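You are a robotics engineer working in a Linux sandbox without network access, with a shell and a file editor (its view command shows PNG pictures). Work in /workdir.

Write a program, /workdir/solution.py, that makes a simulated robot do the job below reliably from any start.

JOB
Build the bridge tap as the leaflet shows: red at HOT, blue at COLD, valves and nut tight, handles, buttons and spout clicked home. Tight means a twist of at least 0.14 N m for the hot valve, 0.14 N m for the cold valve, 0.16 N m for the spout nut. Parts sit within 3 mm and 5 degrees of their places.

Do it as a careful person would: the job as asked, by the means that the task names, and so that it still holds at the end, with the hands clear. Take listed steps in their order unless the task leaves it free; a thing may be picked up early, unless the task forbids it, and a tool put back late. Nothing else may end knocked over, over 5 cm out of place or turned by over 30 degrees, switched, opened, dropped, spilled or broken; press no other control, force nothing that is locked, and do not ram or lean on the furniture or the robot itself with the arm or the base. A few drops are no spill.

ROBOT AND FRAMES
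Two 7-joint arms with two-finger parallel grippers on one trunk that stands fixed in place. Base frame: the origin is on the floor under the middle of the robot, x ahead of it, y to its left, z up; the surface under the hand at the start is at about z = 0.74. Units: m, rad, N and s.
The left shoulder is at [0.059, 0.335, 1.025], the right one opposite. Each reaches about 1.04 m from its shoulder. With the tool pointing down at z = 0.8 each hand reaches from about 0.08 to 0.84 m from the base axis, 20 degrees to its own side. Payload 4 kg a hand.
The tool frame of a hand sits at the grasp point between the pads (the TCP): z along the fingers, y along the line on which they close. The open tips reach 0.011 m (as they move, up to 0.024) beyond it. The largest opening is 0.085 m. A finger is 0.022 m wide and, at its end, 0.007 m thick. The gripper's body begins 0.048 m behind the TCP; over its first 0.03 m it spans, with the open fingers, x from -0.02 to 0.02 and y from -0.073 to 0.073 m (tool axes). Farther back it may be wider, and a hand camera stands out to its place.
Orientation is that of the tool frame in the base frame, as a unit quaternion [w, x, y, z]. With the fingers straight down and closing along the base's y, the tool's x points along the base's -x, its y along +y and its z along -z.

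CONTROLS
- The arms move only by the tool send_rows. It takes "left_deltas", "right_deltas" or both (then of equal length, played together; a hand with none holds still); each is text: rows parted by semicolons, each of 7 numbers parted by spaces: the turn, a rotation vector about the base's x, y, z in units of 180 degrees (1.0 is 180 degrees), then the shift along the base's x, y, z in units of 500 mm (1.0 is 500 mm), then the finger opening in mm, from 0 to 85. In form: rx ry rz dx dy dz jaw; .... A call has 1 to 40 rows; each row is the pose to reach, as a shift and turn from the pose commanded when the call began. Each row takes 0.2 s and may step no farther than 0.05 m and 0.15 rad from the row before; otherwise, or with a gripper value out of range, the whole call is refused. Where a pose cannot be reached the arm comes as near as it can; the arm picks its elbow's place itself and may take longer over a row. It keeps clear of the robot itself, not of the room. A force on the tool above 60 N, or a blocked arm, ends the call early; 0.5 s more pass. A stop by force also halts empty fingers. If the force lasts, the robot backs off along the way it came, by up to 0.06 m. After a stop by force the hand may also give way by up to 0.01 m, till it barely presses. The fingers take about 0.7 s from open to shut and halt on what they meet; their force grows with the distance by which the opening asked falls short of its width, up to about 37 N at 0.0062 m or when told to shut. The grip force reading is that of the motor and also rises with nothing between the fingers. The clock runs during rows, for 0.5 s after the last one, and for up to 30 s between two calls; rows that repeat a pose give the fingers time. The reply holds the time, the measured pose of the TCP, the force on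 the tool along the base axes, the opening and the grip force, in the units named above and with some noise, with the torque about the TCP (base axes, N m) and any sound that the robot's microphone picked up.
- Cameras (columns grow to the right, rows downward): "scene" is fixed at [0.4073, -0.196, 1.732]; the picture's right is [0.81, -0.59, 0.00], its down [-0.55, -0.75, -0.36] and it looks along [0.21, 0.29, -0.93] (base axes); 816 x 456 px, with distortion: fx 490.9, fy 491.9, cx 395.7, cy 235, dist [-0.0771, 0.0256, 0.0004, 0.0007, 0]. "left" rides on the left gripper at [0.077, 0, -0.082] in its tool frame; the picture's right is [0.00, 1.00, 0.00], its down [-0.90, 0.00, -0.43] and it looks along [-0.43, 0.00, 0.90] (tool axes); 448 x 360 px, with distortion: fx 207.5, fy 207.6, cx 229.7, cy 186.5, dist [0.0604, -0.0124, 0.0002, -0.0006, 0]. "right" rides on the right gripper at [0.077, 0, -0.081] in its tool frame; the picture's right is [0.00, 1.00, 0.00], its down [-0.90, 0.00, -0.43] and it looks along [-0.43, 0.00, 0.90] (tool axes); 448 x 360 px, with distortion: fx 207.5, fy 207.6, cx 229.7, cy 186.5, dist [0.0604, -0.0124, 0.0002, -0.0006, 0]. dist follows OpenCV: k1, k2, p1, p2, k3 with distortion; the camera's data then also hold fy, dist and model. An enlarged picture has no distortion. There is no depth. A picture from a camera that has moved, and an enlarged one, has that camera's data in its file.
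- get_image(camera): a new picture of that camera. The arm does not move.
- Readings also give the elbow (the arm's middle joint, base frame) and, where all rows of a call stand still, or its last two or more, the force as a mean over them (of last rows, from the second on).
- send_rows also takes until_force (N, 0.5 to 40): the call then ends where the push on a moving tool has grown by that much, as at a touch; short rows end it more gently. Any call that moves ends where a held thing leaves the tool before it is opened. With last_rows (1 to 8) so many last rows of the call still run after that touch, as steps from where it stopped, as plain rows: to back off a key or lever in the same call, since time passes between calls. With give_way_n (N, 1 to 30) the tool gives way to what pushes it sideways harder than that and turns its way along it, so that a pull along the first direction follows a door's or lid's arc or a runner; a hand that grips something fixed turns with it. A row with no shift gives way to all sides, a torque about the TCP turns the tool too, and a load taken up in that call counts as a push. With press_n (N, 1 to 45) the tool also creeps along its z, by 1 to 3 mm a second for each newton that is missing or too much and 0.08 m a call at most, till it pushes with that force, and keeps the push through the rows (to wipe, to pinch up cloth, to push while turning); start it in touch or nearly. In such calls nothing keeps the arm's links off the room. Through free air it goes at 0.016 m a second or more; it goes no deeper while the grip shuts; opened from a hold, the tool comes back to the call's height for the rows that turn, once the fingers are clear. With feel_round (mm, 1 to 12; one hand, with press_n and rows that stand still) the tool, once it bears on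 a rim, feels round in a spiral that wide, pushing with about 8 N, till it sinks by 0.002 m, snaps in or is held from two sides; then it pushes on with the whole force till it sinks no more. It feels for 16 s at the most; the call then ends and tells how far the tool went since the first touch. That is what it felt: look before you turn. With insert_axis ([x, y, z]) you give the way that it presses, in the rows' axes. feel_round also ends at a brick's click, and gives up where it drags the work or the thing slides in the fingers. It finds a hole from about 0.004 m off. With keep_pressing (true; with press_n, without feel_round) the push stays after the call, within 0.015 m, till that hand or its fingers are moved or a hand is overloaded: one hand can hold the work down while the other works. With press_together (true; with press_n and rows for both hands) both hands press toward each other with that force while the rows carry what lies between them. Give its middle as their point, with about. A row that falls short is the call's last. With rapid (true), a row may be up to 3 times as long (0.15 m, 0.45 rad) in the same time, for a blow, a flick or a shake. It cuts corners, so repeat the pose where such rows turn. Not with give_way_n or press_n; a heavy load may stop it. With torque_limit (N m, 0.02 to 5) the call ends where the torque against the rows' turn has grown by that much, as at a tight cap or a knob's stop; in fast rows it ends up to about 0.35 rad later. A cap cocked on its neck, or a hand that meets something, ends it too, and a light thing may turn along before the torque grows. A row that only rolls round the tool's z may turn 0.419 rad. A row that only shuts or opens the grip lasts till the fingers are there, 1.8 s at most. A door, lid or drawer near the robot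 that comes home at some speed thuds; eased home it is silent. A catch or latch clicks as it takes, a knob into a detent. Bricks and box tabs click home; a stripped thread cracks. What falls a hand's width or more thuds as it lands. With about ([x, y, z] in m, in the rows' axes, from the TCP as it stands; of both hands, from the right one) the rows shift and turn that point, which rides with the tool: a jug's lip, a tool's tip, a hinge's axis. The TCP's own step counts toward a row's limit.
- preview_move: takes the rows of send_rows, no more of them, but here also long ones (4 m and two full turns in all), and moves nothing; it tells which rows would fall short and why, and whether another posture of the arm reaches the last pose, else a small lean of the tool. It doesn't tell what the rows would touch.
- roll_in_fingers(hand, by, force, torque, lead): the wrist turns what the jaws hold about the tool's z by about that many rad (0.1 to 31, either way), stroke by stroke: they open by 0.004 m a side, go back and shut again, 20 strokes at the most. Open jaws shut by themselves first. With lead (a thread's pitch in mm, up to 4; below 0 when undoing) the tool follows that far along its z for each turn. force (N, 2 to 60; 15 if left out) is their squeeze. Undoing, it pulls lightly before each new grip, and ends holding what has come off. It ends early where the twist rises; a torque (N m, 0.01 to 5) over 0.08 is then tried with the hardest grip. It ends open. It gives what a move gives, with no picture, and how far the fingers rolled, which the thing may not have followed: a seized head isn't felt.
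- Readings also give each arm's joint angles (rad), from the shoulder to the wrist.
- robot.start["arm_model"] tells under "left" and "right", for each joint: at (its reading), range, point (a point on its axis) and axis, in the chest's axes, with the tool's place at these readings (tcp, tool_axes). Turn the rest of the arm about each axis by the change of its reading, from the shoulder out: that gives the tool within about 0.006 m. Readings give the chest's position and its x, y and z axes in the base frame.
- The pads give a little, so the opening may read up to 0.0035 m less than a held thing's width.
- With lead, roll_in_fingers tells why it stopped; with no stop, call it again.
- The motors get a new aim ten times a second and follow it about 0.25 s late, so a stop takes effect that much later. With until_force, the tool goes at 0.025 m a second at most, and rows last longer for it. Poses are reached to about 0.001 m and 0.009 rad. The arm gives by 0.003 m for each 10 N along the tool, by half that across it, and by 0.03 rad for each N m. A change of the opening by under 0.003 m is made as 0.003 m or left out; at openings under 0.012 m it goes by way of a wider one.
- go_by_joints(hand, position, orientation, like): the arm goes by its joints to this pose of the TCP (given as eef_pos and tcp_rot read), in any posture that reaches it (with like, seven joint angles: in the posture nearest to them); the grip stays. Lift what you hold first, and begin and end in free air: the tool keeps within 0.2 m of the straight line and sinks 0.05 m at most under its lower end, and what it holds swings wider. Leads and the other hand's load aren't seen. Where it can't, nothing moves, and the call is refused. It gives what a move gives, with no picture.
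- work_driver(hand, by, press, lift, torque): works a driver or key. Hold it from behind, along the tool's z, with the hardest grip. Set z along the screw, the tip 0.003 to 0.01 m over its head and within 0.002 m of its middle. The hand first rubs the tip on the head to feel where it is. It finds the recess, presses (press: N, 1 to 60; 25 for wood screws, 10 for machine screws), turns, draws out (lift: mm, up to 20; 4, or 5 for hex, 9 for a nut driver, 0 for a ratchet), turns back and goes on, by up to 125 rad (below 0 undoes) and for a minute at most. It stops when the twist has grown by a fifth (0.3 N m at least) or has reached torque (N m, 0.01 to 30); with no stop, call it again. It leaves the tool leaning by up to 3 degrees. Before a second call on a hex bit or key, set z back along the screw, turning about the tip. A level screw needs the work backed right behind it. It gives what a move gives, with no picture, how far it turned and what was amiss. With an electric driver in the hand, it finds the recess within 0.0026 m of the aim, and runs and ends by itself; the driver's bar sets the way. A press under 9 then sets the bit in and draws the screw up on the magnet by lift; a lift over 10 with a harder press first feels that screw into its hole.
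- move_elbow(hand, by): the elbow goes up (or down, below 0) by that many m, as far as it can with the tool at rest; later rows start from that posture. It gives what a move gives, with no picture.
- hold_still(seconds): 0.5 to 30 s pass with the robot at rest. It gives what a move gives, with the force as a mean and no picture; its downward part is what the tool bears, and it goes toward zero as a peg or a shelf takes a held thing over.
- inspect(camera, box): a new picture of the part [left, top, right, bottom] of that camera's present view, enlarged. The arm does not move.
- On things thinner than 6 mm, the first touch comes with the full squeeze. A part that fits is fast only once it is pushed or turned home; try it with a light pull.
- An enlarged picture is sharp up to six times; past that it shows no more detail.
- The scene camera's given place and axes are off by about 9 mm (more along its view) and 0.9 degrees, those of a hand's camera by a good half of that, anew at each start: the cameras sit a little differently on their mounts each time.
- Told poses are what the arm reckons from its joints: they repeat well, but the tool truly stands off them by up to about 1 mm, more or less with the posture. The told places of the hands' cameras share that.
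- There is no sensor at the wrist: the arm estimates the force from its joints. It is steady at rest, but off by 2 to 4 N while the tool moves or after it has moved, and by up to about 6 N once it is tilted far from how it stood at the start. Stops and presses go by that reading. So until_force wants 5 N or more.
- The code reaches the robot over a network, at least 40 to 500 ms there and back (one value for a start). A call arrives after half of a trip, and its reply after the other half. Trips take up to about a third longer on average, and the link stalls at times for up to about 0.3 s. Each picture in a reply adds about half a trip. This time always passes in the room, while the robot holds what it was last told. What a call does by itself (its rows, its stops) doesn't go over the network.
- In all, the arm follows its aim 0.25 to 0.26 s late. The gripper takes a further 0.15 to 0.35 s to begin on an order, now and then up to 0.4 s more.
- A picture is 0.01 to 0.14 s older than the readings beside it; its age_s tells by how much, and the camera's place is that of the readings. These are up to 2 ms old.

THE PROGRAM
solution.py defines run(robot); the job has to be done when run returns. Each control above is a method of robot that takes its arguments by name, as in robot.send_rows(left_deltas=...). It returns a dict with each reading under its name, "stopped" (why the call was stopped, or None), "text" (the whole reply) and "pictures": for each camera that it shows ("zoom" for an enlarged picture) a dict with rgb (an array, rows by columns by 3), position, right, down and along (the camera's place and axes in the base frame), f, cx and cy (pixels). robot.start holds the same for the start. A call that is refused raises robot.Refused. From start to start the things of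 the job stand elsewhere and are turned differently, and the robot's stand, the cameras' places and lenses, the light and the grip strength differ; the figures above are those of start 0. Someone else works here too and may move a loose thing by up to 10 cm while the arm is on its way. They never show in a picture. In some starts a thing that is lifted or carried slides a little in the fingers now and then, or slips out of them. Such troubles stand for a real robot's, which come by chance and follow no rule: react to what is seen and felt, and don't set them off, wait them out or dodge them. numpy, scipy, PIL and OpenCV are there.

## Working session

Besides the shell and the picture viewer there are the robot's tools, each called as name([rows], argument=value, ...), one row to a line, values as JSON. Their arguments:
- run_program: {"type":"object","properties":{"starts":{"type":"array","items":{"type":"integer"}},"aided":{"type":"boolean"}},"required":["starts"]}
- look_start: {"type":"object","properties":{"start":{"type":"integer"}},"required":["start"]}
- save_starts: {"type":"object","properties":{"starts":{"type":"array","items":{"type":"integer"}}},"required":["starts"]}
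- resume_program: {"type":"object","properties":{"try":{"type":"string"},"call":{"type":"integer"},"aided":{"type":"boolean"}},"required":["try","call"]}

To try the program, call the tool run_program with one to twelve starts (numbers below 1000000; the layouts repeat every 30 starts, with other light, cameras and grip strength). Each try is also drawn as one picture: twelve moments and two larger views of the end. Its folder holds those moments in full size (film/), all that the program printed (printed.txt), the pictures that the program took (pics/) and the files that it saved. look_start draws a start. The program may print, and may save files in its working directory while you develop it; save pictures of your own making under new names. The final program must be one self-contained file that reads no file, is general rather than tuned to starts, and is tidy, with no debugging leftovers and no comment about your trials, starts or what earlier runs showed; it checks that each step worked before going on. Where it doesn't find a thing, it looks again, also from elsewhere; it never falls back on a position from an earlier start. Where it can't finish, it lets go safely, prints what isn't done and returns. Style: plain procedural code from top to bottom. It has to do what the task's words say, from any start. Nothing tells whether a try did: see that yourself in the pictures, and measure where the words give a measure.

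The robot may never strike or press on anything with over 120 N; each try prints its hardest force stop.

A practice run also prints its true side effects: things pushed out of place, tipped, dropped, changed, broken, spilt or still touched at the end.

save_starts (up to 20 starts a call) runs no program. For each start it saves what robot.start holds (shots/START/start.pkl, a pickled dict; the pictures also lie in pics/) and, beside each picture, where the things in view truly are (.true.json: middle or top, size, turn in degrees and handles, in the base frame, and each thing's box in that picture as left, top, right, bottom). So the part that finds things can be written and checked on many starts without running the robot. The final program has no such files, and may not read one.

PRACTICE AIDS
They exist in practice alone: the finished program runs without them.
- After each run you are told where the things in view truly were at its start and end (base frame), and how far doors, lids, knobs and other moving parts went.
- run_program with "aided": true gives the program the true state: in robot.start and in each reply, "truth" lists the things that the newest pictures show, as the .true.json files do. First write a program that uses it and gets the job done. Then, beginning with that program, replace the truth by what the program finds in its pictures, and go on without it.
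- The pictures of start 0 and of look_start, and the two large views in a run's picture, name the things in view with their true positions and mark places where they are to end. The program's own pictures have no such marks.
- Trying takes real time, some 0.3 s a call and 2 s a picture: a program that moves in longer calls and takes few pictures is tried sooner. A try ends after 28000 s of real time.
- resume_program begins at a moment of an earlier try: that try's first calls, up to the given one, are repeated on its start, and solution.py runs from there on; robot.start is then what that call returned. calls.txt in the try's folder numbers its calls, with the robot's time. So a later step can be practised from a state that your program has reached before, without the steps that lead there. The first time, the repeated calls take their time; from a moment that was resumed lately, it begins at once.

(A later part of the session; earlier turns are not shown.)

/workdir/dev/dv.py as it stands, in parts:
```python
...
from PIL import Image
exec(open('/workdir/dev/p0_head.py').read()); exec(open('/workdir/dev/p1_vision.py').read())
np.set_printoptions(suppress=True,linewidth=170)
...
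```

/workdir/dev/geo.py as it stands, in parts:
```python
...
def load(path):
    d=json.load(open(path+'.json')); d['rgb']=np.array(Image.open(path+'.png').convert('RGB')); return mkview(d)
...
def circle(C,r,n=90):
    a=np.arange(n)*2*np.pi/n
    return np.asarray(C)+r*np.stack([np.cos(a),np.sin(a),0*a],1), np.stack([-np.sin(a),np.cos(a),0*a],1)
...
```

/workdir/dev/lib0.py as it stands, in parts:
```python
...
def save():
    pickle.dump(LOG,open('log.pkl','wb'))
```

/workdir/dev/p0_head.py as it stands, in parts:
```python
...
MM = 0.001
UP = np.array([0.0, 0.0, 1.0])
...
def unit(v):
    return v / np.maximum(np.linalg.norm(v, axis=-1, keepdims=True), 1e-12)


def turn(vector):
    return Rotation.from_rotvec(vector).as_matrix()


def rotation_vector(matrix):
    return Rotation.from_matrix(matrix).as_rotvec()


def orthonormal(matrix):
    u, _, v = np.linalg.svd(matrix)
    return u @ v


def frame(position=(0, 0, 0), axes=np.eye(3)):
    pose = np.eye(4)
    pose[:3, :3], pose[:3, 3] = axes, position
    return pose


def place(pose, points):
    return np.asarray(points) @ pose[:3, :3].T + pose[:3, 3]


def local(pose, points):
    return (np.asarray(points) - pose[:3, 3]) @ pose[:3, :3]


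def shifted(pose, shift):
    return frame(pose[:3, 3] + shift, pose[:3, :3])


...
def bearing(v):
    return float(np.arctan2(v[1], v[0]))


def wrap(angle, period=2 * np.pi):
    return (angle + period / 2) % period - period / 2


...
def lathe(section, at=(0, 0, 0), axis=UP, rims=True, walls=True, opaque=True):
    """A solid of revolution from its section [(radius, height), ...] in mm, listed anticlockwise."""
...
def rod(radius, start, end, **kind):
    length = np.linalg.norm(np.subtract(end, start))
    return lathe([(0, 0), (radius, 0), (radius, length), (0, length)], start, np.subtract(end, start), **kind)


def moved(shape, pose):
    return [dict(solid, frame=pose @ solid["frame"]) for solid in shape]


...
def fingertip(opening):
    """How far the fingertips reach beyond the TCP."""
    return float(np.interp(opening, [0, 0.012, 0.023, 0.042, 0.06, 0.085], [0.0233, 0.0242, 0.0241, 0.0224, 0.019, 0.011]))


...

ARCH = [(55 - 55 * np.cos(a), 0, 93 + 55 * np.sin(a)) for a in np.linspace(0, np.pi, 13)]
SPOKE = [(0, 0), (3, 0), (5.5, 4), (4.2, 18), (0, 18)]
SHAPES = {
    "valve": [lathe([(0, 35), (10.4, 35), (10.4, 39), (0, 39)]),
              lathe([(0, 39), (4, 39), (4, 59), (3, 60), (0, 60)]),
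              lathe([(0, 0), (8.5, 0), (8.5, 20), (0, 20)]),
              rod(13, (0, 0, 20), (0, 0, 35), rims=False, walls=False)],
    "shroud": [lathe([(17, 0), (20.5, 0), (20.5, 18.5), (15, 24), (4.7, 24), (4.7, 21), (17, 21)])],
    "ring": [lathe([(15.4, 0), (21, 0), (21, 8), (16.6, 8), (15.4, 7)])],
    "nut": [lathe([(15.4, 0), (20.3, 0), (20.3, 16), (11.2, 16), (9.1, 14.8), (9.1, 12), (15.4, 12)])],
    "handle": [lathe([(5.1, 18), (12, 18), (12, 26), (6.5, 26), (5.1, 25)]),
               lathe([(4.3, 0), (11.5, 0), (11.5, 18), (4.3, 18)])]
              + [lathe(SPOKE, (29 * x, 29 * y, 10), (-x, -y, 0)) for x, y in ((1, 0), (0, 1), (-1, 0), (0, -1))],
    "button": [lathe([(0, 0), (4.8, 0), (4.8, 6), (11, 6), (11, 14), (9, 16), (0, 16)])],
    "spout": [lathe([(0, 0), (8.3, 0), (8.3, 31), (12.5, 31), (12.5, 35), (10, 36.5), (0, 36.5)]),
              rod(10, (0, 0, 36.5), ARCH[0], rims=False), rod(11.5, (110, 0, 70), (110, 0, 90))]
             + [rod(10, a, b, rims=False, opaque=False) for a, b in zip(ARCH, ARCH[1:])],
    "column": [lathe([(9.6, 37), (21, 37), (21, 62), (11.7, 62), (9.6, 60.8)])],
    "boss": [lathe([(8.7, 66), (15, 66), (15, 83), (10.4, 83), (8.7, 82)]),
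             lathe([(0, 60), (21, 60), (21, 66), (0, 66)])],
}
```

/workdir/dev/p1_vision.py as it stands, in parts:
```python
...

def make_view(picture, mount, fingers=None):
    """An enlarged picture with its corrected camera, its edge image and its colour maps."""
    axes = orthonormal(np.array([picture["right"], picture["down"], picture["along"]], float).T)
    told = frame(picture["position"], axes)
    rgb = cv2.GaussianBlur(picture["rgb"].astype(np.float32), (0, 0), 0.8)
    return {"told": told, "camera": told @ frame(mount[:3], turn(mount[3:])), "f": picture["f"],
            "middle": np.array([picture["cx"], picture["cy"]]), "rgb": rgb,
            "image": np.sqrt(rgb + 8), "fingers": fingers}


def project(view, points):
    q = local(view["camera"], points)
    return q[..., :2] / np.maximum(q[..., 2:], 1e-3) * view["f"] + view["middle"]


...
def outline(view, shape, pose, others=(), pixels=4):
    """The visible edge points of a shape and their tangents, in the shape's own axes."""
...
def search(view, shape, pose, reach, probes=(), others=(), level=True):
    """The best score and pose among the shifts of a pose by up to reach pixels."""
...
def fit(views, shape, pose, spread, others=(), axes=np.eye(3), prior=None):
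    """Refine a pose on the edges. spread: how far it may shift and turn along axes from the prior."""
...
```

```bash
cd /workdir && cat runs/005_start5/pics/010_zoom.json; echo; cat runs/005_start5/pics/036_right.json; echo; python3 -c "
import pickle
s=pickle.load(open('shots/5/start.pkl','rb'))
print({k:v for k,v in s['pictures']['left'].items() if k!='rgb'})
"; cat dev/cal2.py dev/dims.py | head -70; ls runs/006_start5/pics | wc -l
```

```text
{"position": [0.4716, 0.2657, 0.9221], "right": [0.5593, 0.8289, 0.0022], "down": [0.3871, -0.2637, 0.8835], "along": [0.733, -0.4933, -0.4684], "f": 1244.3, "cx": 55.3, "cy": 289.6, "age_s": 0.024}
{"position": [0.3657, -0.2563, 1.1307], "right": [-0.0021, 1.0, -0.0068], "down": [0.9053, 0.0048, 0.4247], "along": [0.4247, -0.0052, -0.9053], "f": 207.5, "cx": 229.7, "cy": 186.5, "fy": 207.6, "dist": [0.0604, -0.0124, 0.0002, -0.0006, 0], "model": "radial", "age_s": 0.046}
{'position': array([0.3978, 0.2653, 1.1608]), 'right': array([ 0.0042,  1.    , -0.0012]), 'down': array([ 0.9005, -0.0033,  0.4348]), 'along': array([ 0.4348, -0.0029, -0.9006]), 'f': 207.5, 'cx': 229.7, 'cy': 186.5, 'fy': 207.6, 'dist': array([ 0.0604, -0.0124,  0.0002, -0.0006,  0.    ]), 'model': 'radial', 'age_s': 0.029}
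import sys; sys.path.insert(0,'dev')
from geo import *
np.set_printoptions(suppress=True,linewidth=150)
obs=pickle.load(open('/tmp/obs.pkl','rb'))
for h in obs:
  s=1 if h=='left' else -1
  for sel in (lambda i:True, lambda i:i%18 not in (11,12,13), lambda i:i%18 in (0,1,3,9,10)):
    O=[o for o in obs[h] if sel(o[0])]
    def res(x,per=False):
        out=[]
        for i,j,v,e in O:
            w=corr(v,x[:6]); C=x[6+3*j:9+3*j]; r=x[12+j]
            w['f']=w['f']*(1+x[14])
            q=onplane(w,e,C[2])
            d=np.linalg.norm(q[:,:2]-C[:2],axis=1)-r
            if per:
                u=(q[:,:2]-C[:2])/r; sol=np.linalg.lstsq(np.c_[u,np.ones(len(u))],d,rcond=None)[0]; print('   ',i,j,(sol*1e3).round(2))
            out.append(d*1e3/np.sqrt(len(d))/0.1)
        out.append(x[:3]/0.004); out.append(x[3:6]/0.006); out.append(x[14:]/0.01)
        return np.concatenate(out)
    x0=np.r_[np.zeros(6),0.665,0,0.834,0.665,0.075*s,0.812,0.015,0.021,0]
    r=least_squares(res,x0,x_scale=1e-3)
    sd=np.sqrt(np.diag(np.linalg.inv(r.jac.T@r.jac)))
    print(h,(r.x*1e3).round(2)); print('  sd',(sd*1e3).round(2))
    if len(O)>26: res(r.x,True)
import sys; sys.path.insert(0,'dev')
from geo import *
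np.set_printoptions(suppress=True,linewidth=150)
X={'left':np.array([-1.39,2.98,-2.6,4.5,6.32,0.07])*1e-3,'right':np.array([0.4,-1.28,2.85,-6.33,2.48,7.19])*1e-3}
def prof(n,h,C,ref,zr,rr,S=0.1):
    """for a body of revolution: score of each circle (r,z) about the axis that is fixed by ref circle"""
    v=corr(load(f'runs/005_start5/pics/{n:03d}_zoom'),X[h])
    c,r,e,sd=fit_free(v,[C[0],C[1],ref[1]],ref[0],30)
    print(n,'ref',c.round(4),round(r*1e3,2),len(e))
    gx=cv2.Sobel(v['img'],cv2.CV_32F,1,0,scale=1/8); gy=cv2.Sobel(v['img'],cv2.CV_32F,0,1,scale=1/8)
    zs=np.arange(zr[0],zr[1],S*1e-3); rs=np.arange(rr[0],rr[1],S*1e-3); M=np.zeros((len(zs),len(rs)))
    for i,z in enumerate(zs):
        for j,r in enumerate(rs):
            uv,t,nn=normals(v,*circle([c[0],c[1],z],r,72)); A,B=sample(gx,uv[None])[0],sample(gy,uv[None])[0]
            gn=np.linalg.norm(A*nn[:,:1]+B*nn[:,1:],axis=-1); gt=np.linalg.norm(A*t[:,:1]+B*t[:,1:],axis=-1)
            M[i,j]=((gn-4*gt).clip(0)/(gn+0.3)).mean()
    from scipy.ndimage import maximum_filter
    pk=np.argwhere((M==maximum_filter(M,9))&(M>0.17))
    print('   ',[(round(rs[j]*1e3,1),round(zs[i]*1e3,1),round(M[i,j],2)) for i,j in sorted(pk,key=lambda p:-M[p[0],p[1]])[:9]].__repr__().replace('np.float64',''))
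prof(2,'left',[0.596,0.18],(0.0105,0.793),(0.785,0.816),(0.002,0.013),0.2)
prof(10,'left',[0.661,0.18],(0.0105,0.793),(0.785,0.816),(0.002,0.013),0.2)
prof(7,'left',[0.596,0.27],(0.0145,0.775),(0.748,0.778),(0.003,0.023),0.2)
prof(12,'left',[0.716,0.18],(0.009,0.783),(0.772,0.786),(0.006,0.013),0.2)
prof(14,'left',[0.756,0.27],(0.021,0.759),(0.748,0.762),(0.012,0.023),0.2)
prof(23,'right',[0.571,-0.185],(0.020,0.767),(0.748,0.77),(0.007,0.023),0.2)
prof(25,'right',[0.596,-0.28],(0.0115,0.777),(0.748,0.78),(0.003,0.014),0.2)
prof(17,'left',[0.666,0.075],(0.021,0.8125),(0.78,0.816),(0.007,0.023),0.2)
prof(19,'left',[0.666,0.0],(0.015,0.8335),(0.80,0.837),(0.007,0.023),0.2)
78
```

```bash
cd /workdir && python3 - <<'EOF'
s=open('dev/p0_head.py').read()
a=s.index('ARCH = [')
s=s[:a]+'''ARCH = [(55 - 55 * np.cos(a), 0, 93 + 55 * np.sin(a)) for a in np.linspace(0, np.pi, 13)]
SPOKE = [(0, 0), (3, 0), (5.2, 4), (4.0, 18), (0, 18)]
SHAPES = {
    "valve": [lathe([(0, 35), (10.4, 35), (10.4, 38), (0, 38)]),
              lathe([(0, 38), (4, 38), (4, 59), (3, 60), (0, 60)]),
              lathe([(0, 0), (8.7, 0), (8.7, 20), (0, 20)]),
              rod(13, (0, 0, 20), (0, 0, 35), rims=False, walls=False)],
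    "shroud": [lathe([(0, 0), (20.5, 0), (20.5, 18.5), (15, 24), (4.7, 24), (4.7, 22), (0, 22)])],
    "ring": [lathe([(15.4, 0), (21, 0), (21, 8), (16.6, 8), (15.4, 7)])],
    "nut": [lathe([(15.4, 0), (20.3, 0), (20.3, 16), (11.2, 16), (9.1, 14.8), (9.1, 12), (15.4, 12)])],
    "handle": [lathe([(5.1, 18), (12, 18), (12, 26), (6.5, 26), (5.1, 25)]),
               lathe([(4.3, 0), (11.5, 0), (11.5, 18), (4.3, 18)])]
              + [lathe(SPOKE, (29 * x, 29 * y, 10.7), (-x, -y, 0)) for x, y in ((1, 0), (0, 1), (-1, 0), (0, -1))],
    "button": [lathe([(0, 0), (4.8, 0), (4.8, 6), (11, 6), (11, 14), (9, 16), (0, 16)])],
    "spout": [lathe([(0, 0), (8.3, 0), (8.3, 31), (12.5, 31), (12.5, 35), (9, 36.5), (0, 36.5)]),
              rod(9, (0, 0, 36.5), ARCH[0], rims=False), rod(11.5, (110, 0, 70), (110, 0, 90))]
             + [rod(9, a, b, rims=False, opaque=False) for a, b in zip(ARCH, ARCH[1:])],
    "column": [lathe([(9.6, 37), (21, 37), (21, 62), (11.7, 62), (9.6, 60.8)])],
    "boss": [lathe([(8.7, 66), (15, 66), (15, 83), (10.4, 83), (8.7, 82)]),
             lathe([(0, 60), (21, 60), (21, 66), (0, 66)])],
}
'''
open('dev/p0_head.py','w').write(s)
EOF
cat > dev/p2_motion.py <<'EOF'


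# ---------------------------------------------------------------- moving and looking

HANDS = ("left", "right")
WRIST = 0.3095
FULL_STRETCH = 0.722
EASY_POSTURE = [-0.3, 0.5, -0.6, 1.4, 0.3, 1.4, -0.3]
STATE = {}


def act(control, **arguments):
    reply = getattr(STATE["robot"], control)(**arguments)
    STATE["readings"].update(reply)
    return reply


def reading(hand, name):
    return np.array(STATE["readings"][f"{hand}_{name}"])


def tool_pose(hand):
    return frame(reading(hand, "eef_pos"), Rotation.from_quat(np.roll(reading(hand, "tcp_rot"), -1)).as_matrix())


def camera_pose(picture):
    return frame(picture["position"], orthonormal(np.array([picture[k] for k in ("right", "down", "along")], float).T))


def describe_hand(start, hand):
    """What the program keeps about an arm: its shoulder, its wrist's sense and its camera."""
    model, picture = start["arm_model"][hand], start["pictures"][hand]
    chest = frame(start["chest position"], np.array(start["chest axes"]).T)
    tool = frame(start[hand + "_eef_pos"], orthonormal(chest[:3, :3] @ np.array(model["tool_axes"]).T))
    return {"shoulder": place(chest, model["point"][1]), "sense": np.sign(model["axis"][6][2]),
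            "told mount": np.linalg.inv(tool) @ camera_pose(picture), "mount": np.zeros(6),
            "lens": picture, "opening": 0.085}


def pointing(azimuth, lean=0.0, roll=0.0):
    """Tool axes: fingers down, camera toward the azimuth, tips leaning that way about the closing line."""
    return turn([0, 0, azimuth]) @ turn([0, -lean, 0]) @ turn([roll, 0, 0]) @ np.diag([1.0, -1.0, -1.0])


def heading(pose):
    return bearing(pose[:3, 1]) + np.pi / 2


def outward(hand, point):
    return bearing(point - STATE[hand]["shoulder"])


def stretch(hand, pose):
    return np.linalg.norm(place(pose, [0, 0, -WRIST]) - STATE[hand]["shoulder"])


def send(hand, rows, **options):
    """Send rows of (turn, shift, opening), each counted from the pose at the call's beginning."""
    STATE[hand]["opening"] = rows[-1][2]
    text = "; ".join(" ".join(f"{v:.6f}" for v in (*np.divide(spin, np.pi), *np.divide(shift, 0.5), opening / MM))
                     for spin, shift, opening in rows)
    return act("send_rows", **{hand + "_deltas": text}, **options)


def nudge(hand, shift=(0, 0, 0), spin=(0, 0, 0), rows=1, opening=None, **options):
    opening = STATE[hand]["opening"] if opening is None else opening
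    return send(hand, [(np.multiply(spin, k / rows), np.multiply(shift, k / rows), opening)
                       for k in range(1, rows + 1)], **options)


def route(hand, waypoints, step):
    """Poses a row apart through the waypoints, turning the way that keeps the wrist off its limits."""
    start, poses = tool_pose(hand), []
    wound = STATE[hand]["sense"] * reading(hand, "joint angles")[6]
    for end in waypoints:
        wound -= wrap(outward(hand, end[:3, 3]) - outward(hand, start[:3, 3]))
        spin = wrap(heading(end) - heading(start))
        if abs(wound + spin) > 3:
            spin = wrap(wound + spin) - wound
        tip = rotation_vector(turn(-spin * UP) @ end[:3, :3] @ start[:3, :3].T)
        shift = end[:3, 3] - start[:3, 3]
        count = int(1 + max(np.linalg.norm(shift) / step, np.linalg.norm(spin * UP + tip) / 0.14))
        poses += [frame(start[:3, 3] + t * shift, turn(t * spin * UP) @ turn(t * tip) @ start[:3, :3])
                  for t in np.arange(1, count + 1) / count]
        start, wound = end, wound + spin
    return poses


def go(hand, *waypoints, opening=None, step=0.04):
    """Move through the waypoints; tells whether the arm got there without being stopped."""
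    opening = STATE[hand]["opening"] if opening is None else opening
    base, poses = tool_pose(hand), route(hand, waypoints, step)
    for first in range(0, len(poses), 21):
        stage = poses[first:first + 21]
        rows = [(rotation_vector(p[:3, :3] @ base[:3, :3].T), p[:3, 3] - base[:3, 3], opening) for p in stage]
        if send(hand, rows)["stopped"]:
            return False
        base = stage[-1]
    return True


def settle(hand, pose, within=0.4 * MM):
    """Take up what a move has left between the tool and its aim."""
    for _ in range(3):
        now = tool_pose(hand)
        if (np.linalg.norm(now[:3, 3] - pose[:3, 3]) < within
                and np.linalg.norm(rotation_vector(now[:3, :3].T @ pose[:3, :3])) < 0.008):
            return True
        if not go(hand, pose, step=0.02):
            return False
    return True


def press(hand, force, rows, **options):
    """Push straight down with a force for the time of so many rows."""
    return nudge(hand, rows=rows, press_n=force, insert_axis=[0, 0, -1], **options)


def look(hand, point, radius):
    """An enlarged view of what lies within a radius of a point."""
    lens, told_mount = STATE[hand]["lens"], STATE[hand]["told mount"]
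    q = local(tool_pose(hand) @ told_mount, point)
    ray, size = q[:2] / q[2], np.array(lens["rgb"].shape[1::-1])
    middle = [lens["cx"], lens["cy"]] + lens["f"] * ray * (1 + lens["dist"][0] * min(ray @ ray, 2))
    half = size * np.clip(lens["f"] * radius / q[2] / size[1], 1 / 12, 1 / 2)
    middle = np.clip(middle, half, size - half)
    box = [int(round(v)) for v in (*(middle - half), *(middle + half))]
    picture = act("inspect", camera=hand, box=box)["pictures"]["zoom"]
    tool = camera_pose(picture) @ np.linalg.inv(told_mount)
    return make_view(picture, STATE[hand]["mount"], (tool, float(reading(hand, "grip_width"))))


def viewpoint(hand, point, distance, azimuth, lean, above=0.2):
    """The tool pose from which the camera sees a point at a distance, a little above its picture's middle."""
    axes, mount = pointing(azimuth, lean), STATE[hand]["told mount"]
    return frame(point - axes @ place(mount, distance * unit(np.array([0, -above, 1]))), axes)
EOF
cat > dev/p3_tap.py <<'EOF'


# ---------------------------------------------------------------- the tap's body

SITES = {"red": (0, 75 * MM, 0), "blue": (0, -75 * MM, 0), None: (0, 0, 0)}
BOSS_TOP = 83 * MM
BODY = SHAPES["boss"] + [s for side in ("red", "blue") for s in moved(SHAPES["column"], frame(SITES[side]))]
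LEVEL = [0.01, 0.01, 1e-5, 1e-5, 1e-5, 0.1]


def pixels(view, point, length):
    return int(length * view["f"] / local(view["camera"], point)[2])


def remount(view, mount):
    view["camera"] = view["told"] @ frame(mount[:3], turn(mount[3:]))


def calibrate(hand):
    """Find how the hand's camera really sits: views of the bare body from around, and one touch."""
    tap, views = STATE["tap"], []
    top = place(tap, [0, 0, BOSS_TOP])
    ahead = outward(hand, top)
    sweep = np.sign(wrap(heading(tool_pose(hand)) - ahead)) or 1
    for twist, lean, distance, above in ((1.5, 0, 0.2, 0.3), (0.7, 0.2, 0.28, 0.1), (-0.3, 0.45, 0.2, 0.1),
                                         (-1.5, 0, 0.2, 0.3), (-0.4, 0.15, 0.19, 0.3)):
        pose = viewpoint(hand, top, distance, ahead + sweep * twist, lean, above)
        go(hand, within_reach(hand, pose), opening=0.085)
        views.append(look(hand, top, 0.085))
    mount = STATE[hand]["mount"]
    for reach in (0.025, 0.004):
        matches = []
        for view in views:
            remount(view, mount)
            pose = search(view, BODY, tap, pixels(view, top, reach))[1]
            pose, quality, found = fit([view], BODY, pose, [0.005] * 3 + [0.02, 0.02, 0.05])
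            matches += found if quality > 0.4 else []
        if len(matches) < 4:
            return False
        mount, tap = adjust(matches, mount, tap)
    top = place(tap, [0, 0, BOSS_TOP])
    touch = pointing(ahead - sweep * 0.4)
    go(hand, frame(top + (fingertip(0.016) + 0.012) * UP, touch), opening=0.016)
    press(hand, 5, 10)
    error = reading(hand, "eef_pos")[2] - fingertip(0.016) - top[2]
    nudge(hand, 0.03 * UP)
    if abs(error) > 0.012:
        return False
    mount[:3] -= error * STATE[hand]["told mount"][2, :3]
    STATE[hand]["mount"], STATE["tap"] = adjust(matches, mount, shifted(tap, error * UP), height_known=True)
    return True


def adjust(matches, mount, tap, height_known=False):
    """The camera mount and body pose that best explain the edges matched in several views."""
    def body(x):
        return frame(tap[:3, 3] + x[6:9], turn(x[9] * UP) @ tap[:3, :3])

    def misfit(x):
        parts = [x[:3] / 0.005, x[3:6] / 0.008, [x[8] / (1e-5 if height_known else 0.05)]]
        for view, points, uv, across in matches:
            remount(view, x[:6])
            parts.append(((project(view, place(body(x), points)) - uv) * across).sum(1) * 3 / np.sqrt(len(uv)))
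        return np.concatenate(parts)

    x = least_squares(misfit, np.r_[mount, np.zeros(4)], x_scale=MM).x
    return x[:6], body(x)


def within_reach(hand, pose):
    """The pose, drawn toward the shoulder as far as the arm's length asks."""
    arm = place(pose, [0, 0, -WRIST]) - STATE[hand]["shoulder"]
    span = np.sqrt(max(FULL_STRETCH ** 2 - arm[2] ** 2, 0.01))
    return shifted(pose, -unit(arm * [1, 1, 0]) * max(0, np.hypot(*arm[:2]) - span))


def lookout(hand):
    """A pose high over the hand's own side of the table, with the camera looking straight down."""
    shoulder = STATE[hand]["shoulder"]
    return frame([shoulder[0] + 0.45, shoulder[1], shoulder[2] - 0.02], pointing(0, 0.44))


def park(hand):
    go(hand, lookout(hand), step=0.048)
EOF
cat > dev/hooks.py <<'EOF'


# ================================================================ DEV ONLY
import pickle, time, traceback
np.set_printoptions(suppress=True, linewidth=200, precision=4)
LOG = []
TRUTH = {}
_act, _look = act, look
def act(control, **arguments):
    reply = _act(control, **arguments)
    STATE["calls"] = STATE.get("calls", 0) + 1
    seen = {}
    for t in reply.get("truth", None) or []:
        seen.setdefault(t["name"], []).append(t)
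    TRUTH.update(seen)
    extra = {k: v for k, v in reply.items() if not k.startswith(("left", "right", "chest")) and k not in ("text", "pictures", "truth", "clock") and v is not None}
    if extra:
        print("   !", STATE["calls"], reply.get("clock"), str(extra)[:230])
    LOG.append(dict(n=STATE["calls"], control=control, arguments=arguments, truth=reply.get("truth"),
                    reply={k: v for k, v in reply.items() if k not in ("pictures", "truth", "text")}))
    return reply
def look(hand, point, radius):
    view = _look(hand, point, radius)
    LOG[-1].update(hand=hand, point=np.array(point), mount=np.array(STATE[hand]["mount"]), fingers=view["fingers"], told=view["told"],
                   tag=[f.name for f in traceback.extract_stack()[-4:-1]])
    view["n"] = STATE["calls"]
    return view
def brief(hand, tag=""):
    r = STATE["readings"]
    print(tag, "#%d" % STATE["calls"], r.get("clock"), hand, r[hand + "_eef_pos"], "F", r[hand + "_force"], "T", r[hand + "_wrist_torque"], "w", r[hand + "_grip_width"], "q", np.round(r[hand + "_joint angles"], 2))
def true(*names):
    print("      truth", [(t["name"], t["centre"], t["yaw"], t["tilt"]) for n in names for t in TRUTH.get(n, [])])
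def dump():
    pickle.dump(dict(log=LOG, state={k: v for k, v in STATE.items() if k not in ("robot", "readings")}), open("log.pkl", "wb"))
EOF
cat > dev/x1.py <<'EOF'
def begin(robot):
    STATE.clear()
    STATE.update(robot=robot, readings=dict(robot.start))
    for hand in HANDS:
        STATE[hand] = describe_hand(robot.start, hand)
def run(robot):
    try:
        begin(robot)
        for hand in HANDS:
            pose = lookout(hand)
            try:
                act("go_by_joints", hand=hand, position=list(pose[:3, 3]), orientation=list(np.roll(Rotation.from_matrix(pose[:3, :3]).as_quat(), 1)), like=EASY_POSTURE)
            except robot.Refused as e:
                print("refused", e)
                park(hand)
            brief(hand, "parked")
        for hand, s in zip(HANDS, (1, -1)):
            go(hand, frame([0.62, s * 0.17, 1.0], pointing(0, 0.44)))
            act("get_image", camera=hand)
            for x, y in ((0.6, 0.09), (0.6, 0.27), (0.78, 0.27), (0.78, 0.09)):
                look(hand, np.array([x, s * y, 0.77]), 0.125)
            STATE["tap"] = frame([0.668, 0.004, 0.748])
            t = time.time()
            print(calibrate(hand), STATE[hand]["mount"] * 1e3, STATE["tap"][:3, 3], bearing(STATE["tap"][:3, 0]), time.time() - t)
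            brief(hand, "cal")
            park(hand)
    finally:
        dump()
EOF
cat > dev/build.sh <<'EOF'
#!/bin/bash
# usage: build.sh [extra dev files...]
cd /workdir && cat dev/p[0-9]_*.py "$@" > solution.py && python3 -m py_compile solution.py && wc -l solution.py
EOF
chmod +x dev/build.sh; python3 - <<'EOF'
s=open('/workdir/dev/p1_vision.py').read()
s=s.replace('''    axes = orthonormal(np.array([picture["right"], picture["down"], picture["along"]], float).T)
    told = frame(picture["position"], axes)
''','''    told = camera_pose(picture)
''').replace('''def make_view(''','''def camera_pose(picture):
    return frame(picture["position"], orthonormal(np.array([picture[k] for k in ("right", "down", "along")], float).T))


def make_view(''')
open('/workdir/dev/p1_vision.py','w').write(s)
s=open('/workdir/dev/p2_motion.py').read()
a=s.index('def camera_pose'); b=s.index('def describe_hand')
open('/workdir/dev/p2_motion.py','w').write(s[:a]+s[b:])
EOF
dev/build.sh dev/hooks.py dev/x1.py
```

```text
616 solution.py
```

run_program(starts=[12,21,2], aided=true)

```text
start 12: the program ran to its end; ended at 61 s after 39 calls; force stops 0; side effects: none; picture: runs/012_start12/film.png
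truly, at the start (base frame, m): valve shroud middle [0.595, 0.27, 0.763], turned -90.0 degrees; valve shroud middle [0.675, 0.27, 0.763], turned -90.0 degrees; bearing ring middle [0.755, 0.27, 0.755], turned -90.0 degrees; hot valve middle [0.66, 0.18, 0.783], turned -90.0 degrees; hot handle middle [0.595, -0.28, 0.764], turned -90.0 degrees; hot button middle [0.765, 0.18, 0.775], turned -90.0 degrees; cold valve middle [0.595, 0.18, 0.783], turned -90.0 degrees; cold handle middle [0.695, -0.28, 0.764], turned -70.0 degrees; cold button middle [0.715, 0.18, 0.775], turned -90.0 degrees; spout nut middle [0.57, -0.185, 0.759], turned -90.0 degrees; swivel spout middle [0.82, -0.074, 0.828], turned 180.0 degrees; tap body middle [0.665, 0.0, 0.792], turned -90.0 degrees; tap board middle [0.685, 0.0, 0.761], turned -90.0 degrees
truly, at the end (base frame, m): valve shroud middle [0.595, 0.27, 0.763], turned -90.0 degrees; valve shroud middle [0.675, 0.27, 0.763], turned -90.0 degrees; bearing ring middle [0.755, 0.27, 0.755], turned -90.0 degrees; hot valve middle [0.66, 0.18, 0.783], turned -90.0 degrees; hot handle middle [0.595, -0.28, 0.764], turned -90.0 degrees; hot button middle [0.765, 0.18, 0.775], turned -90.0 degrees; cold valve middle [0.595, 0.18, 0.783], turned -90.0 degrees; cold handle middle [0.695, -0.28, 0.764], turned -70.0 degrees; cold button middle [0.715, 0.18, 0.775], turned -90.0 degrees; spout nut middle [0.57, -0.185, 0.759], turned -90.0 degrees; swivel spout middle [0.82, -0.074, 0.828], turned 180.0 degrees; tap body middle [0.665, 0.0, 0.792], turned -90.0 degrees; tap board middle [0.685, 0.0, 0.761], turned -90.0 degrees
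parked #1 9.0 left [0.5134, 0.3254, 1.0051] F [0.7, -0.9, -0.2] T [0.02, 0.06, 0.16] w 0.0851 q [-0.8   0.23 -0.96  1.95  0.39  0.65 -0.37]
parked #2 17.9 right [0.5122, -0.3346, 1.0048] F [-0.6, 1.5, 0.0] T [-0.22, 0.09, -0.15] w 0.0851 q [-0.83  0.22 -0.96  1.96  0.37  0.64 -0.33]
   ! 4 None {'taken': ''}
   ! 5 None {'2.33 times; it has an f, cx and cy of its own': ''}
   ! 6 None {'2.33 times; it has an f, cx and cy of its own': ''}
   ! 7 None {'2.35 times; it has an f, cx and cy of its own': ''}
   ! 8 None {'2.34 times; it has an f, cx and cy of its own': ''}
   ! 10 None {'2.00 times; it has an f, cx and cy of its own': ''}
   ! 12 None {'2.84 times; it has an f, cx and cy of its own': ''}
   ! 14 None {'2.06 times; it has an f, cx and cy of its own': ''}
   ! 16 None {'1.97 times; it has an f, cx and cy of its own': ''}
   ! 18 None {'1.89 times; it has an f, cx and cy of its own': ''}
False [0. 0. 0. 0. 0. 0.] [0.668 0.004 0.748] 0.0 8.490864276885986
cal #18 32.6 left [0.6293, 0.0525, 0.9331] F [-0.1, 0.6, 1.3] T [-0.05, -0.05, 0.06] w 0.0851 q [ 0.04  0.94 -0.95  1.07  0.71  1.29  0.04]
   ! 21 None {'taken': ''}
   ! 22 None {'2.38 times; it has an f, cx and cy of its own': ''}
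   ! 23 None {'2.36 times; it has an f, cx and cy of its own': ''}
   ! 24 None {'2.39 times; it has an f, cx and cy of its own': ''}
   ! 25 None {'2.40 times; it has an f, cx and cy of its own': ''}
   ! 27 None {'1.98 times; it has an f, cx and cy of its own': ''}
   ! 29 None {'2.87 times; it has an f, cx and cy of its own': ''}
   ! 31 None {'2.04 times; it has an f, cx and cy of its own': ''}
   ! 33 None {'1.99 times; it has an f, cx and cy of its own': ''}
   ! 35 None {'1.89 times; it has an f, cx and cy of its own': ''}
True [ 0.4805 -2.1877 -2.8651  5.2479 -5.4794  3.0147] [ 0.6643 -0.0009  0.7511] 0.0020112534651155946 13.6502046585083
cal #38 57.8 right [0.6643, -0.0003, 0.8875] F [0.5, 0.8, -0.4] T [-0.09, 0.06, 0.01] w 0.0158 q [ 0.33  1.19 -0.84  0.52  0.76  1.58  0.21]

start 21: the program ran to its end; ended at 57 s after 39 calls; force stops 0; side effects: none; picture: runs/012_start21/film.png
truly, at the start (base frame, m): valve shroud middle [0.595, 0.27, 0.763], turned -90.0 degrees; valve shroud middle [0.675, 0.27, 0.763], turned -90.0 degrees; bearing ring middle [0.755, 0.27, 0.755], turned -90.0 degrees; hot valve middle [0.66, 0.18, 0.783], turned -90.0 degrees; hot handle middle [0.595, -0.28, 0.764], turned -90.0 degrees; hot button middle [0.765, 0.18, 0.775], turned -90.0 degrees; cold valve middle [0.595, 0.18, 0.783], turned -90.0 degrees; cold handle middle [0.695, -0.28, 0.764], turned -70.0 degrees; cold button middle [0.715, 0.18, 0.775], turned -90.0 degrees; spout nut middle [0.57, -0.185, 0.759], turned -90.0 degrees; swivel spout middle [0.82, -0.074, 0.828], turned 180.0 degrees; tap body middle [0.665, 0.0, 0.792], turned -90.0 degrees; tap board middle [0.685, 0.0, 0.761], turned -90.0 degrees
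truly, at the end (base frame, m): valve shroud middle [0.595, 0.27, 0.763], turned -90.0 degrees; valve shroud middle [0.675, 0.27, 0.763], turned -90.0 degrees; bearing ring middle [0.755, 0.27, 0.755], turned -90.0 degrees; hot valve middle [0.66, 0.18, 0.783], turned -90.0 degrees; hot handle middle [0.595, -0.28, 0.764], turned -90.0 degrees; hot button middle [0.765, 0.18, 0.775], turned -90.0 degrees; cold valve middle [0.595, 0.18, 0.783], turned -90.0 degrees; cold handle middle [0.695, -0.28, 0.764], turned -70.0 degrees; cold button middle [0.715, 0.18, 0.775], turned -90.0 degrees; spout nut middle [0.57, -0.185, 0.759], turned -90.0 degrees; swivel spout middle [0.82, -0.074, 0.828], turned 180.0 degrees; tap body middle [0.665, 0.0, 0.792], turned -90.0 degrees
parked #1 7.4 left [0.5138, 0.3346, 1.0048] F [2.8, 3.9, 2.0] T [-0.44, 0.56, -0.33] w 0.0851 q [-0.85  0.23 -0.99  1.95  0.38  0.64 -0.34]
parked #2 16.2 right [0.5115, -0.3357, 1.0046] F [0.4, 0.2, -1.0] T [0.04, 0.1, -0.13] w 0.0851 q [-0.86  0.23 -0.99  1.96  0.38  0.64 -0.33]
   ! 4 None {'taken': ''}
   ! 5 None {'2.36 times; it has an f, cx and cy of its own': ''}
   ! 6 None {'2.36 times; it has an f, cx and cy of its own': ''}
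   ! 7 None {'2.38 times; it has an f, cx and cy of its own': ''}
   ! 8 None {'2.38 times; it has an f, cx and cy of its own': ''}
   ! 10 None {'1.99 times; it has an f, cx and cy of its own': ''}
   ! 12 None {'2.84 times; it has an f, cx and cy of its own': ''}
   ! 14 None {'2.04 times; it has an f, cx and cy of its own': ''}
   ! 16 None {'2.00 times; it has an f, cx and cy of its own': ''}
   ! 18 None {'1.88 times; it has an f, cx and cy of its own': ''}
True [ 4.2032  3.1231 -4.5819 -8.6038 -0.7405  0.7089] [0.6658 0.0003 0.7557] -0.0025856908101964194 11.438329458236694
cal #21 36.8 left [0.6654, -0.0011, 0.8915] F [2.9, 3.4, -0.5] T [-0.48, 0.51, -0.19] w 0.0156 q [ 0.35  1.19 -0.83  0.48  0.76  1.61  0.2 ]
   ! 24 None {'taken': ''}
   ! 25 None {'2.36 times; it has an f, cx and cy of its own': ''}
   ! 26 None {'2.36 times; it has an f, cx and cy of its own': ''}
   ! 27 None {'2.39 times; it has an f, cx and cy of its own': ''}
   ! 28 None {'2.38 times; it has an f, cx and cy of its own': ''}
   ! 30 None {'1.98 times; it has an f, cx and cy of its own': ''}
   ! 32 None {'2.86 times; it has an f, cx and cy of its own': ''}
   ! 34 None {'2.05 times; it has an f, cx and cy of its own': ''}
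   ! 36 None {'1.99 times; it has an f, cx and cy of its own': ''}
   ! 38 None {'1.89 times; it has an f, cx and cy of its own': ''}
False [0. 0. 0. 0. 0. 0.] [0.668 0.004 0.748] 0.0 8.370868682861328
cal #38 54.5 right [0.6314, -0.0475, 0.929] F [0.5, 1.4, 0.6] T [-0.32, 0.15, -0.05] w 0.0851 q [ 0.05  0.96 -0.96  1.06  0.74  1.3   0.05]

start 2: the program ran to its end; ended at 64 s after 39 calls; force stops 0; side effects: none; picture: runs/012_start2/film.png
truly, at the start (base frame, m): valve shroud middle [0.595, 0.27, 0.763], turned -90.0 degrees; valve shroud middle [0.675, 0.27, 0.763], turned -90.0 degrees; bearing ring middle [0.755, 0.27, 0.755], turned -90.0 degrees; hot valve middle [0.66, 0.18, 0.783], turned -90.0 degrees; hot handle middle [0.595, -0.28, 0.764], turned -90.0 degrees; hot button middle [0.765, 0.18, 0.775], turned -90.0 degrees; cold valve middle [0.595, 0.18, 0.783], turned -90.0 degrees; cold handle middle [0.695, -0.28, 0.764], turned -70.0 degrees; cold button middle [0.715, 0.18, 0.775], turned -90.0 degrees; spout nut middle [0.57, -0.185, 0.759], turned -90.0 degrees; swivel spout middle [0.82, -0.073, 0.828], turned 180.0 degrees; tap body middle [0.665, 0.0, 0.792], turned -90.0 degrees
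truly, at the end (base frame, m): valve shroud middle [0.595, 0.27, 0.763], turned -90.0 degrees; valve shroud middle [0.675, 0.27, 0.763], turned -90.0 degrees; bearing ring middle [0.755, 0.27, 0.755], turned -90.0 degrees; hot valve middle [0.66, 0.18, 0.783], turned -90.0 degrees; hot handle middle [0.595, -0.28, 0.764], turned -90.0 degrees; hot button middle [0.765, 0.18, 0.775], turned -90.0 degrees; cold valve middle [0.595, 0.18, 0.783], turned -90.0 degrees; cold handle middle [0.695, -0.28, 0.764], turned -70.0 degrees; cold button middle [0.715, 0.18, 0.775], turned -90.0 degrees; spout nut middle [0.57, -0.185, 0.759], turned -90.0 degrees; swivel spout middle [0.82, -0.073, 0.828], turned 180.0 degrees; tap body middle [0.665, 0.0, 0.792], turned -90.0 degrees; tap board middle [0.685, 0.0, 0.761], turned -90.0 degrees
parked #1 8.7 left [0.5147, 0.3271, 1.0051] F [-1.2, -0.2, 0.0] T [0.09, -0.21, -0.16] w 0.0851 q [-0.81  0.23 -0.97  1.95  0.4   0.65 -0.37]
parked #2 17.8 right [0.5101, -0.3351, 1.005] F [0.5, -0.4, 0.5] T [0.11, 0.19, 0.0] w 0.0851 q [-0.86  0.22 -0.99  1.96  0.38  0.64 -0.33]
   ! 4 None {'taken': ''}
   ! 5 None {'2.36 times; it has an f, cx and cy of its own': ''}
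   ! 6 None {'2.36 times; it has an f, cx and cy of its own': ''}
   ! 7 None {'2.39 times; it has an f, cx and cy of its own': ''}
   ! 8 None {'2.38 times; it has an f, cx and cy of its own': ''}
   ! 10 None {'1.99 times; it has an f, cx and cy of its own': ''}
   ! 12 None {'2.84 times; it has an f, cx and cy of its own': ''}
   ! 14 None {'2.05 times; it has an f, cx and cy of its own': ''}
   ! 16 None {'1.98 times; it has an f, cx and cy of its own': ''}
   ! 18 None {'1.89 times; it has an f, cx and cy of its own': ''}
True [ 2.62   -3.5951 -0.5738 -3.6025  1.9181 -0.5942] [ 0.6651 -0.0001  0.751 ] -0.004464489459700415 15.401466608047485
cal #21 42.2 left [0.6643, -0.0013, 0.8834] F [-2.0, 0.7, -1.5] T [-0.05, -0.23, 0.16] w 0.0157 q [ 0.35  1.18 -0.74  0.52  0.67  1.56  0.2 ]
   ! 24 None {'taken': ''}
   ! 25 None {'2.36 times; it has an f, cx and cy of its own': ''}
   ! 26 None {'2.36 times; it has an f, cx and cy of its own': ''}
   ! 27 None {'2.38 times; it has an f, cx and cy of its own': ''}
   ! 28 None {'2.38 times; it has an f, cx and cy of its own': ''}
   ! 30 None {'1.99 times; it has an f, cx and cy of its own': ''}
   ! 32 None {'2.86 times; it has an f, cx and cy of its own': ''}
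   ! 34 None {'2.05 times; it has an f, cx and cy of its own': ''}
   ! 36 None {'1.98 times; it has an f, cx and cy of its own': ''}
   ! 38 None {'1.90 times; it has an f, cx and cy of its own': ''}
False [0. 0. 0. 0. 0. 0.] [0.668 0.004 0.748] 0.0 9.03492546081543
cal #38 61.4 right [0.6274, -0.0451, 0.9291] F [-0.1, -0.6, 0.1] T [0.38, 0.07, 0.07] w 0.0851 q [ 0.04  0.95 -0.96  1.09  0.73  1.27  0.04]
```

```bash
cd /workdir && cat > dev/dv.py <<'EOF'
"""offline helpers"""
import json,pickle,sys,glob,time
from PIL import Image
for _f in sorted(glob.glob('/workdir/dev/p[0-9]_*.py')): exec(open(_f).read())
np.set_printoptions(suppress=True,linewidth=190,precision=4)
def loadpic(path):
    d=json.load(open(path+'.json')); d['rgb']=np.array(Image.open(path+'.png').convert('RGB')); return d
def loadrun(name):
    d=pickle.load(open(f'/workdir/runs/{name}/log.pkl','rb'))
    pics=sorted(glob.glob(f'/workdir/runs/{name}/pics/*_zoom.json'))
    ins=[e for e in d['log'] if e['control']=='inspect']
    pics=pics[len(pics)-len(ins):]
    for e,p in zip(ins,pics): e['path']=p[:-5]
    d['by']={e['n']:e for e in d['log']}; d['looks']=ins
    return d
def viewof(e,mount=None):
    v=make_view(loadpic(e['path']),e['mount'] if mount is None else mount,e.get('fingers')); v['n']=e['n']; return v
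def draw(view,items,scale=2,others=(),text=None):
    im=cv2.resize(np.clip(view['rgb'],0,255).astype(np.uint8),None,fx=scale,fy=scale,interpolation=cv2.INTER_CUBIC)
    for shape,pose in items:
        p,t=outline(view,shape,pose,others,pixels=5)
        for u,v in project(view,place(pose,p)):
            if abs(u)<5000 and abs(v)<5000: cv2.circle(im,(int(round((u+.5)*scale-.5)),int(round((v+.5)*scale-.5))),1 if scale>1 else 0,(0,255,0),-1)
    if text is not None: cv2.putText(im,str(text),(3,14),0,0.5,(255,255,0),1)
    return im
def sheet(ims,cols,path='/workdir/pics/a.png'):
    h=max(i.shape[0] for i in ims); w=max(i.shape[1] for i in ims); rows=(len(ims)+cols-1)//cols
    m=np.zeros((rows*h,cols*w,3),np.uint8)
    for k,i in enumerate(ims): m[(k//cols)*h:(k//cols)*h+i.shape[0],(k%cols)*w:(k%cols)*w+i.shape[1]]=i
    Image.fromarray(m).save(path)
EOF
python3 - <<'EOF'
s=open('/workdir/dev/hooks.py').read()
s=s.replace('''    if extra:''','''    if extra and control not in ("inspect", "get_image"):''')
open('/workdir/dev/hooks.py','w').write(s)
EOF
cat > dev/t2.py <<'EOF'
exec(open('/workdir/dev/dv.py').read())
d=loadrun('012_start21')
for n in (19,20,21):
    e=d['by'][n]; print(n,e['reply']['clock'],e['reply']['left_eef_pos'],e['reply']['left_force'],e['reply'].get('left_mean force'),e['reply']['stopped'])
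for n in (1,3,9,11,13,15,17):
    e=d['by'][n]; print(n,e['reply']['clock'],e['reply']['left_force'])
ims=[]
for name in ('012_start21','012_start12'):
  d=loadrun(name)
  for e in d['looks']:
    if 'calibrate' not in e['tag']: continue
    v=viewof(e); tap=frame([0.668,0.004,0.748]); top=place(tap,[0,0,BOSS_TOP])
    s,P=search(v,BODY,tap,pixels(v,top,0.025))
    P,q,m=fit([v],BODY,P,[0.005]*3+[0.02,0.02,0.05])
    ims.append(draw(v,[(BODY,P)],1,text='%d %.2f %.2f'%(e['n'],s,q)))
sheet(ims[:20],4)
EOF
python3 dev/t2.py
```

```text
19 33.5 [0.6659, -0.0007, 0.8705] [0.1, 2.5, 1.9] None None
20 36.0 [0.6662, -0.0006, 0.8629] [0.3, 3.2, 2.8] [-0.5, 3.05, 2.45] None
21 36.8 [0.6654, -0.0011, 0.8915] [2.9, 3.4, -0.5] None None
1 7.4 [2.8, 3.9, 2.0]
3 18.5 [3.6, 3.3, 0.7]
9 21.8 [1.3, 1.2, 2.4]
11 23.6 [1.9, 2.5, -1.7]
13 26.6 [2.7, 3.8, 0.8]
15 29.2 [0.9, 2.0, 3.0]
17 31.6 [0.3, 3.1, 1.0]
```

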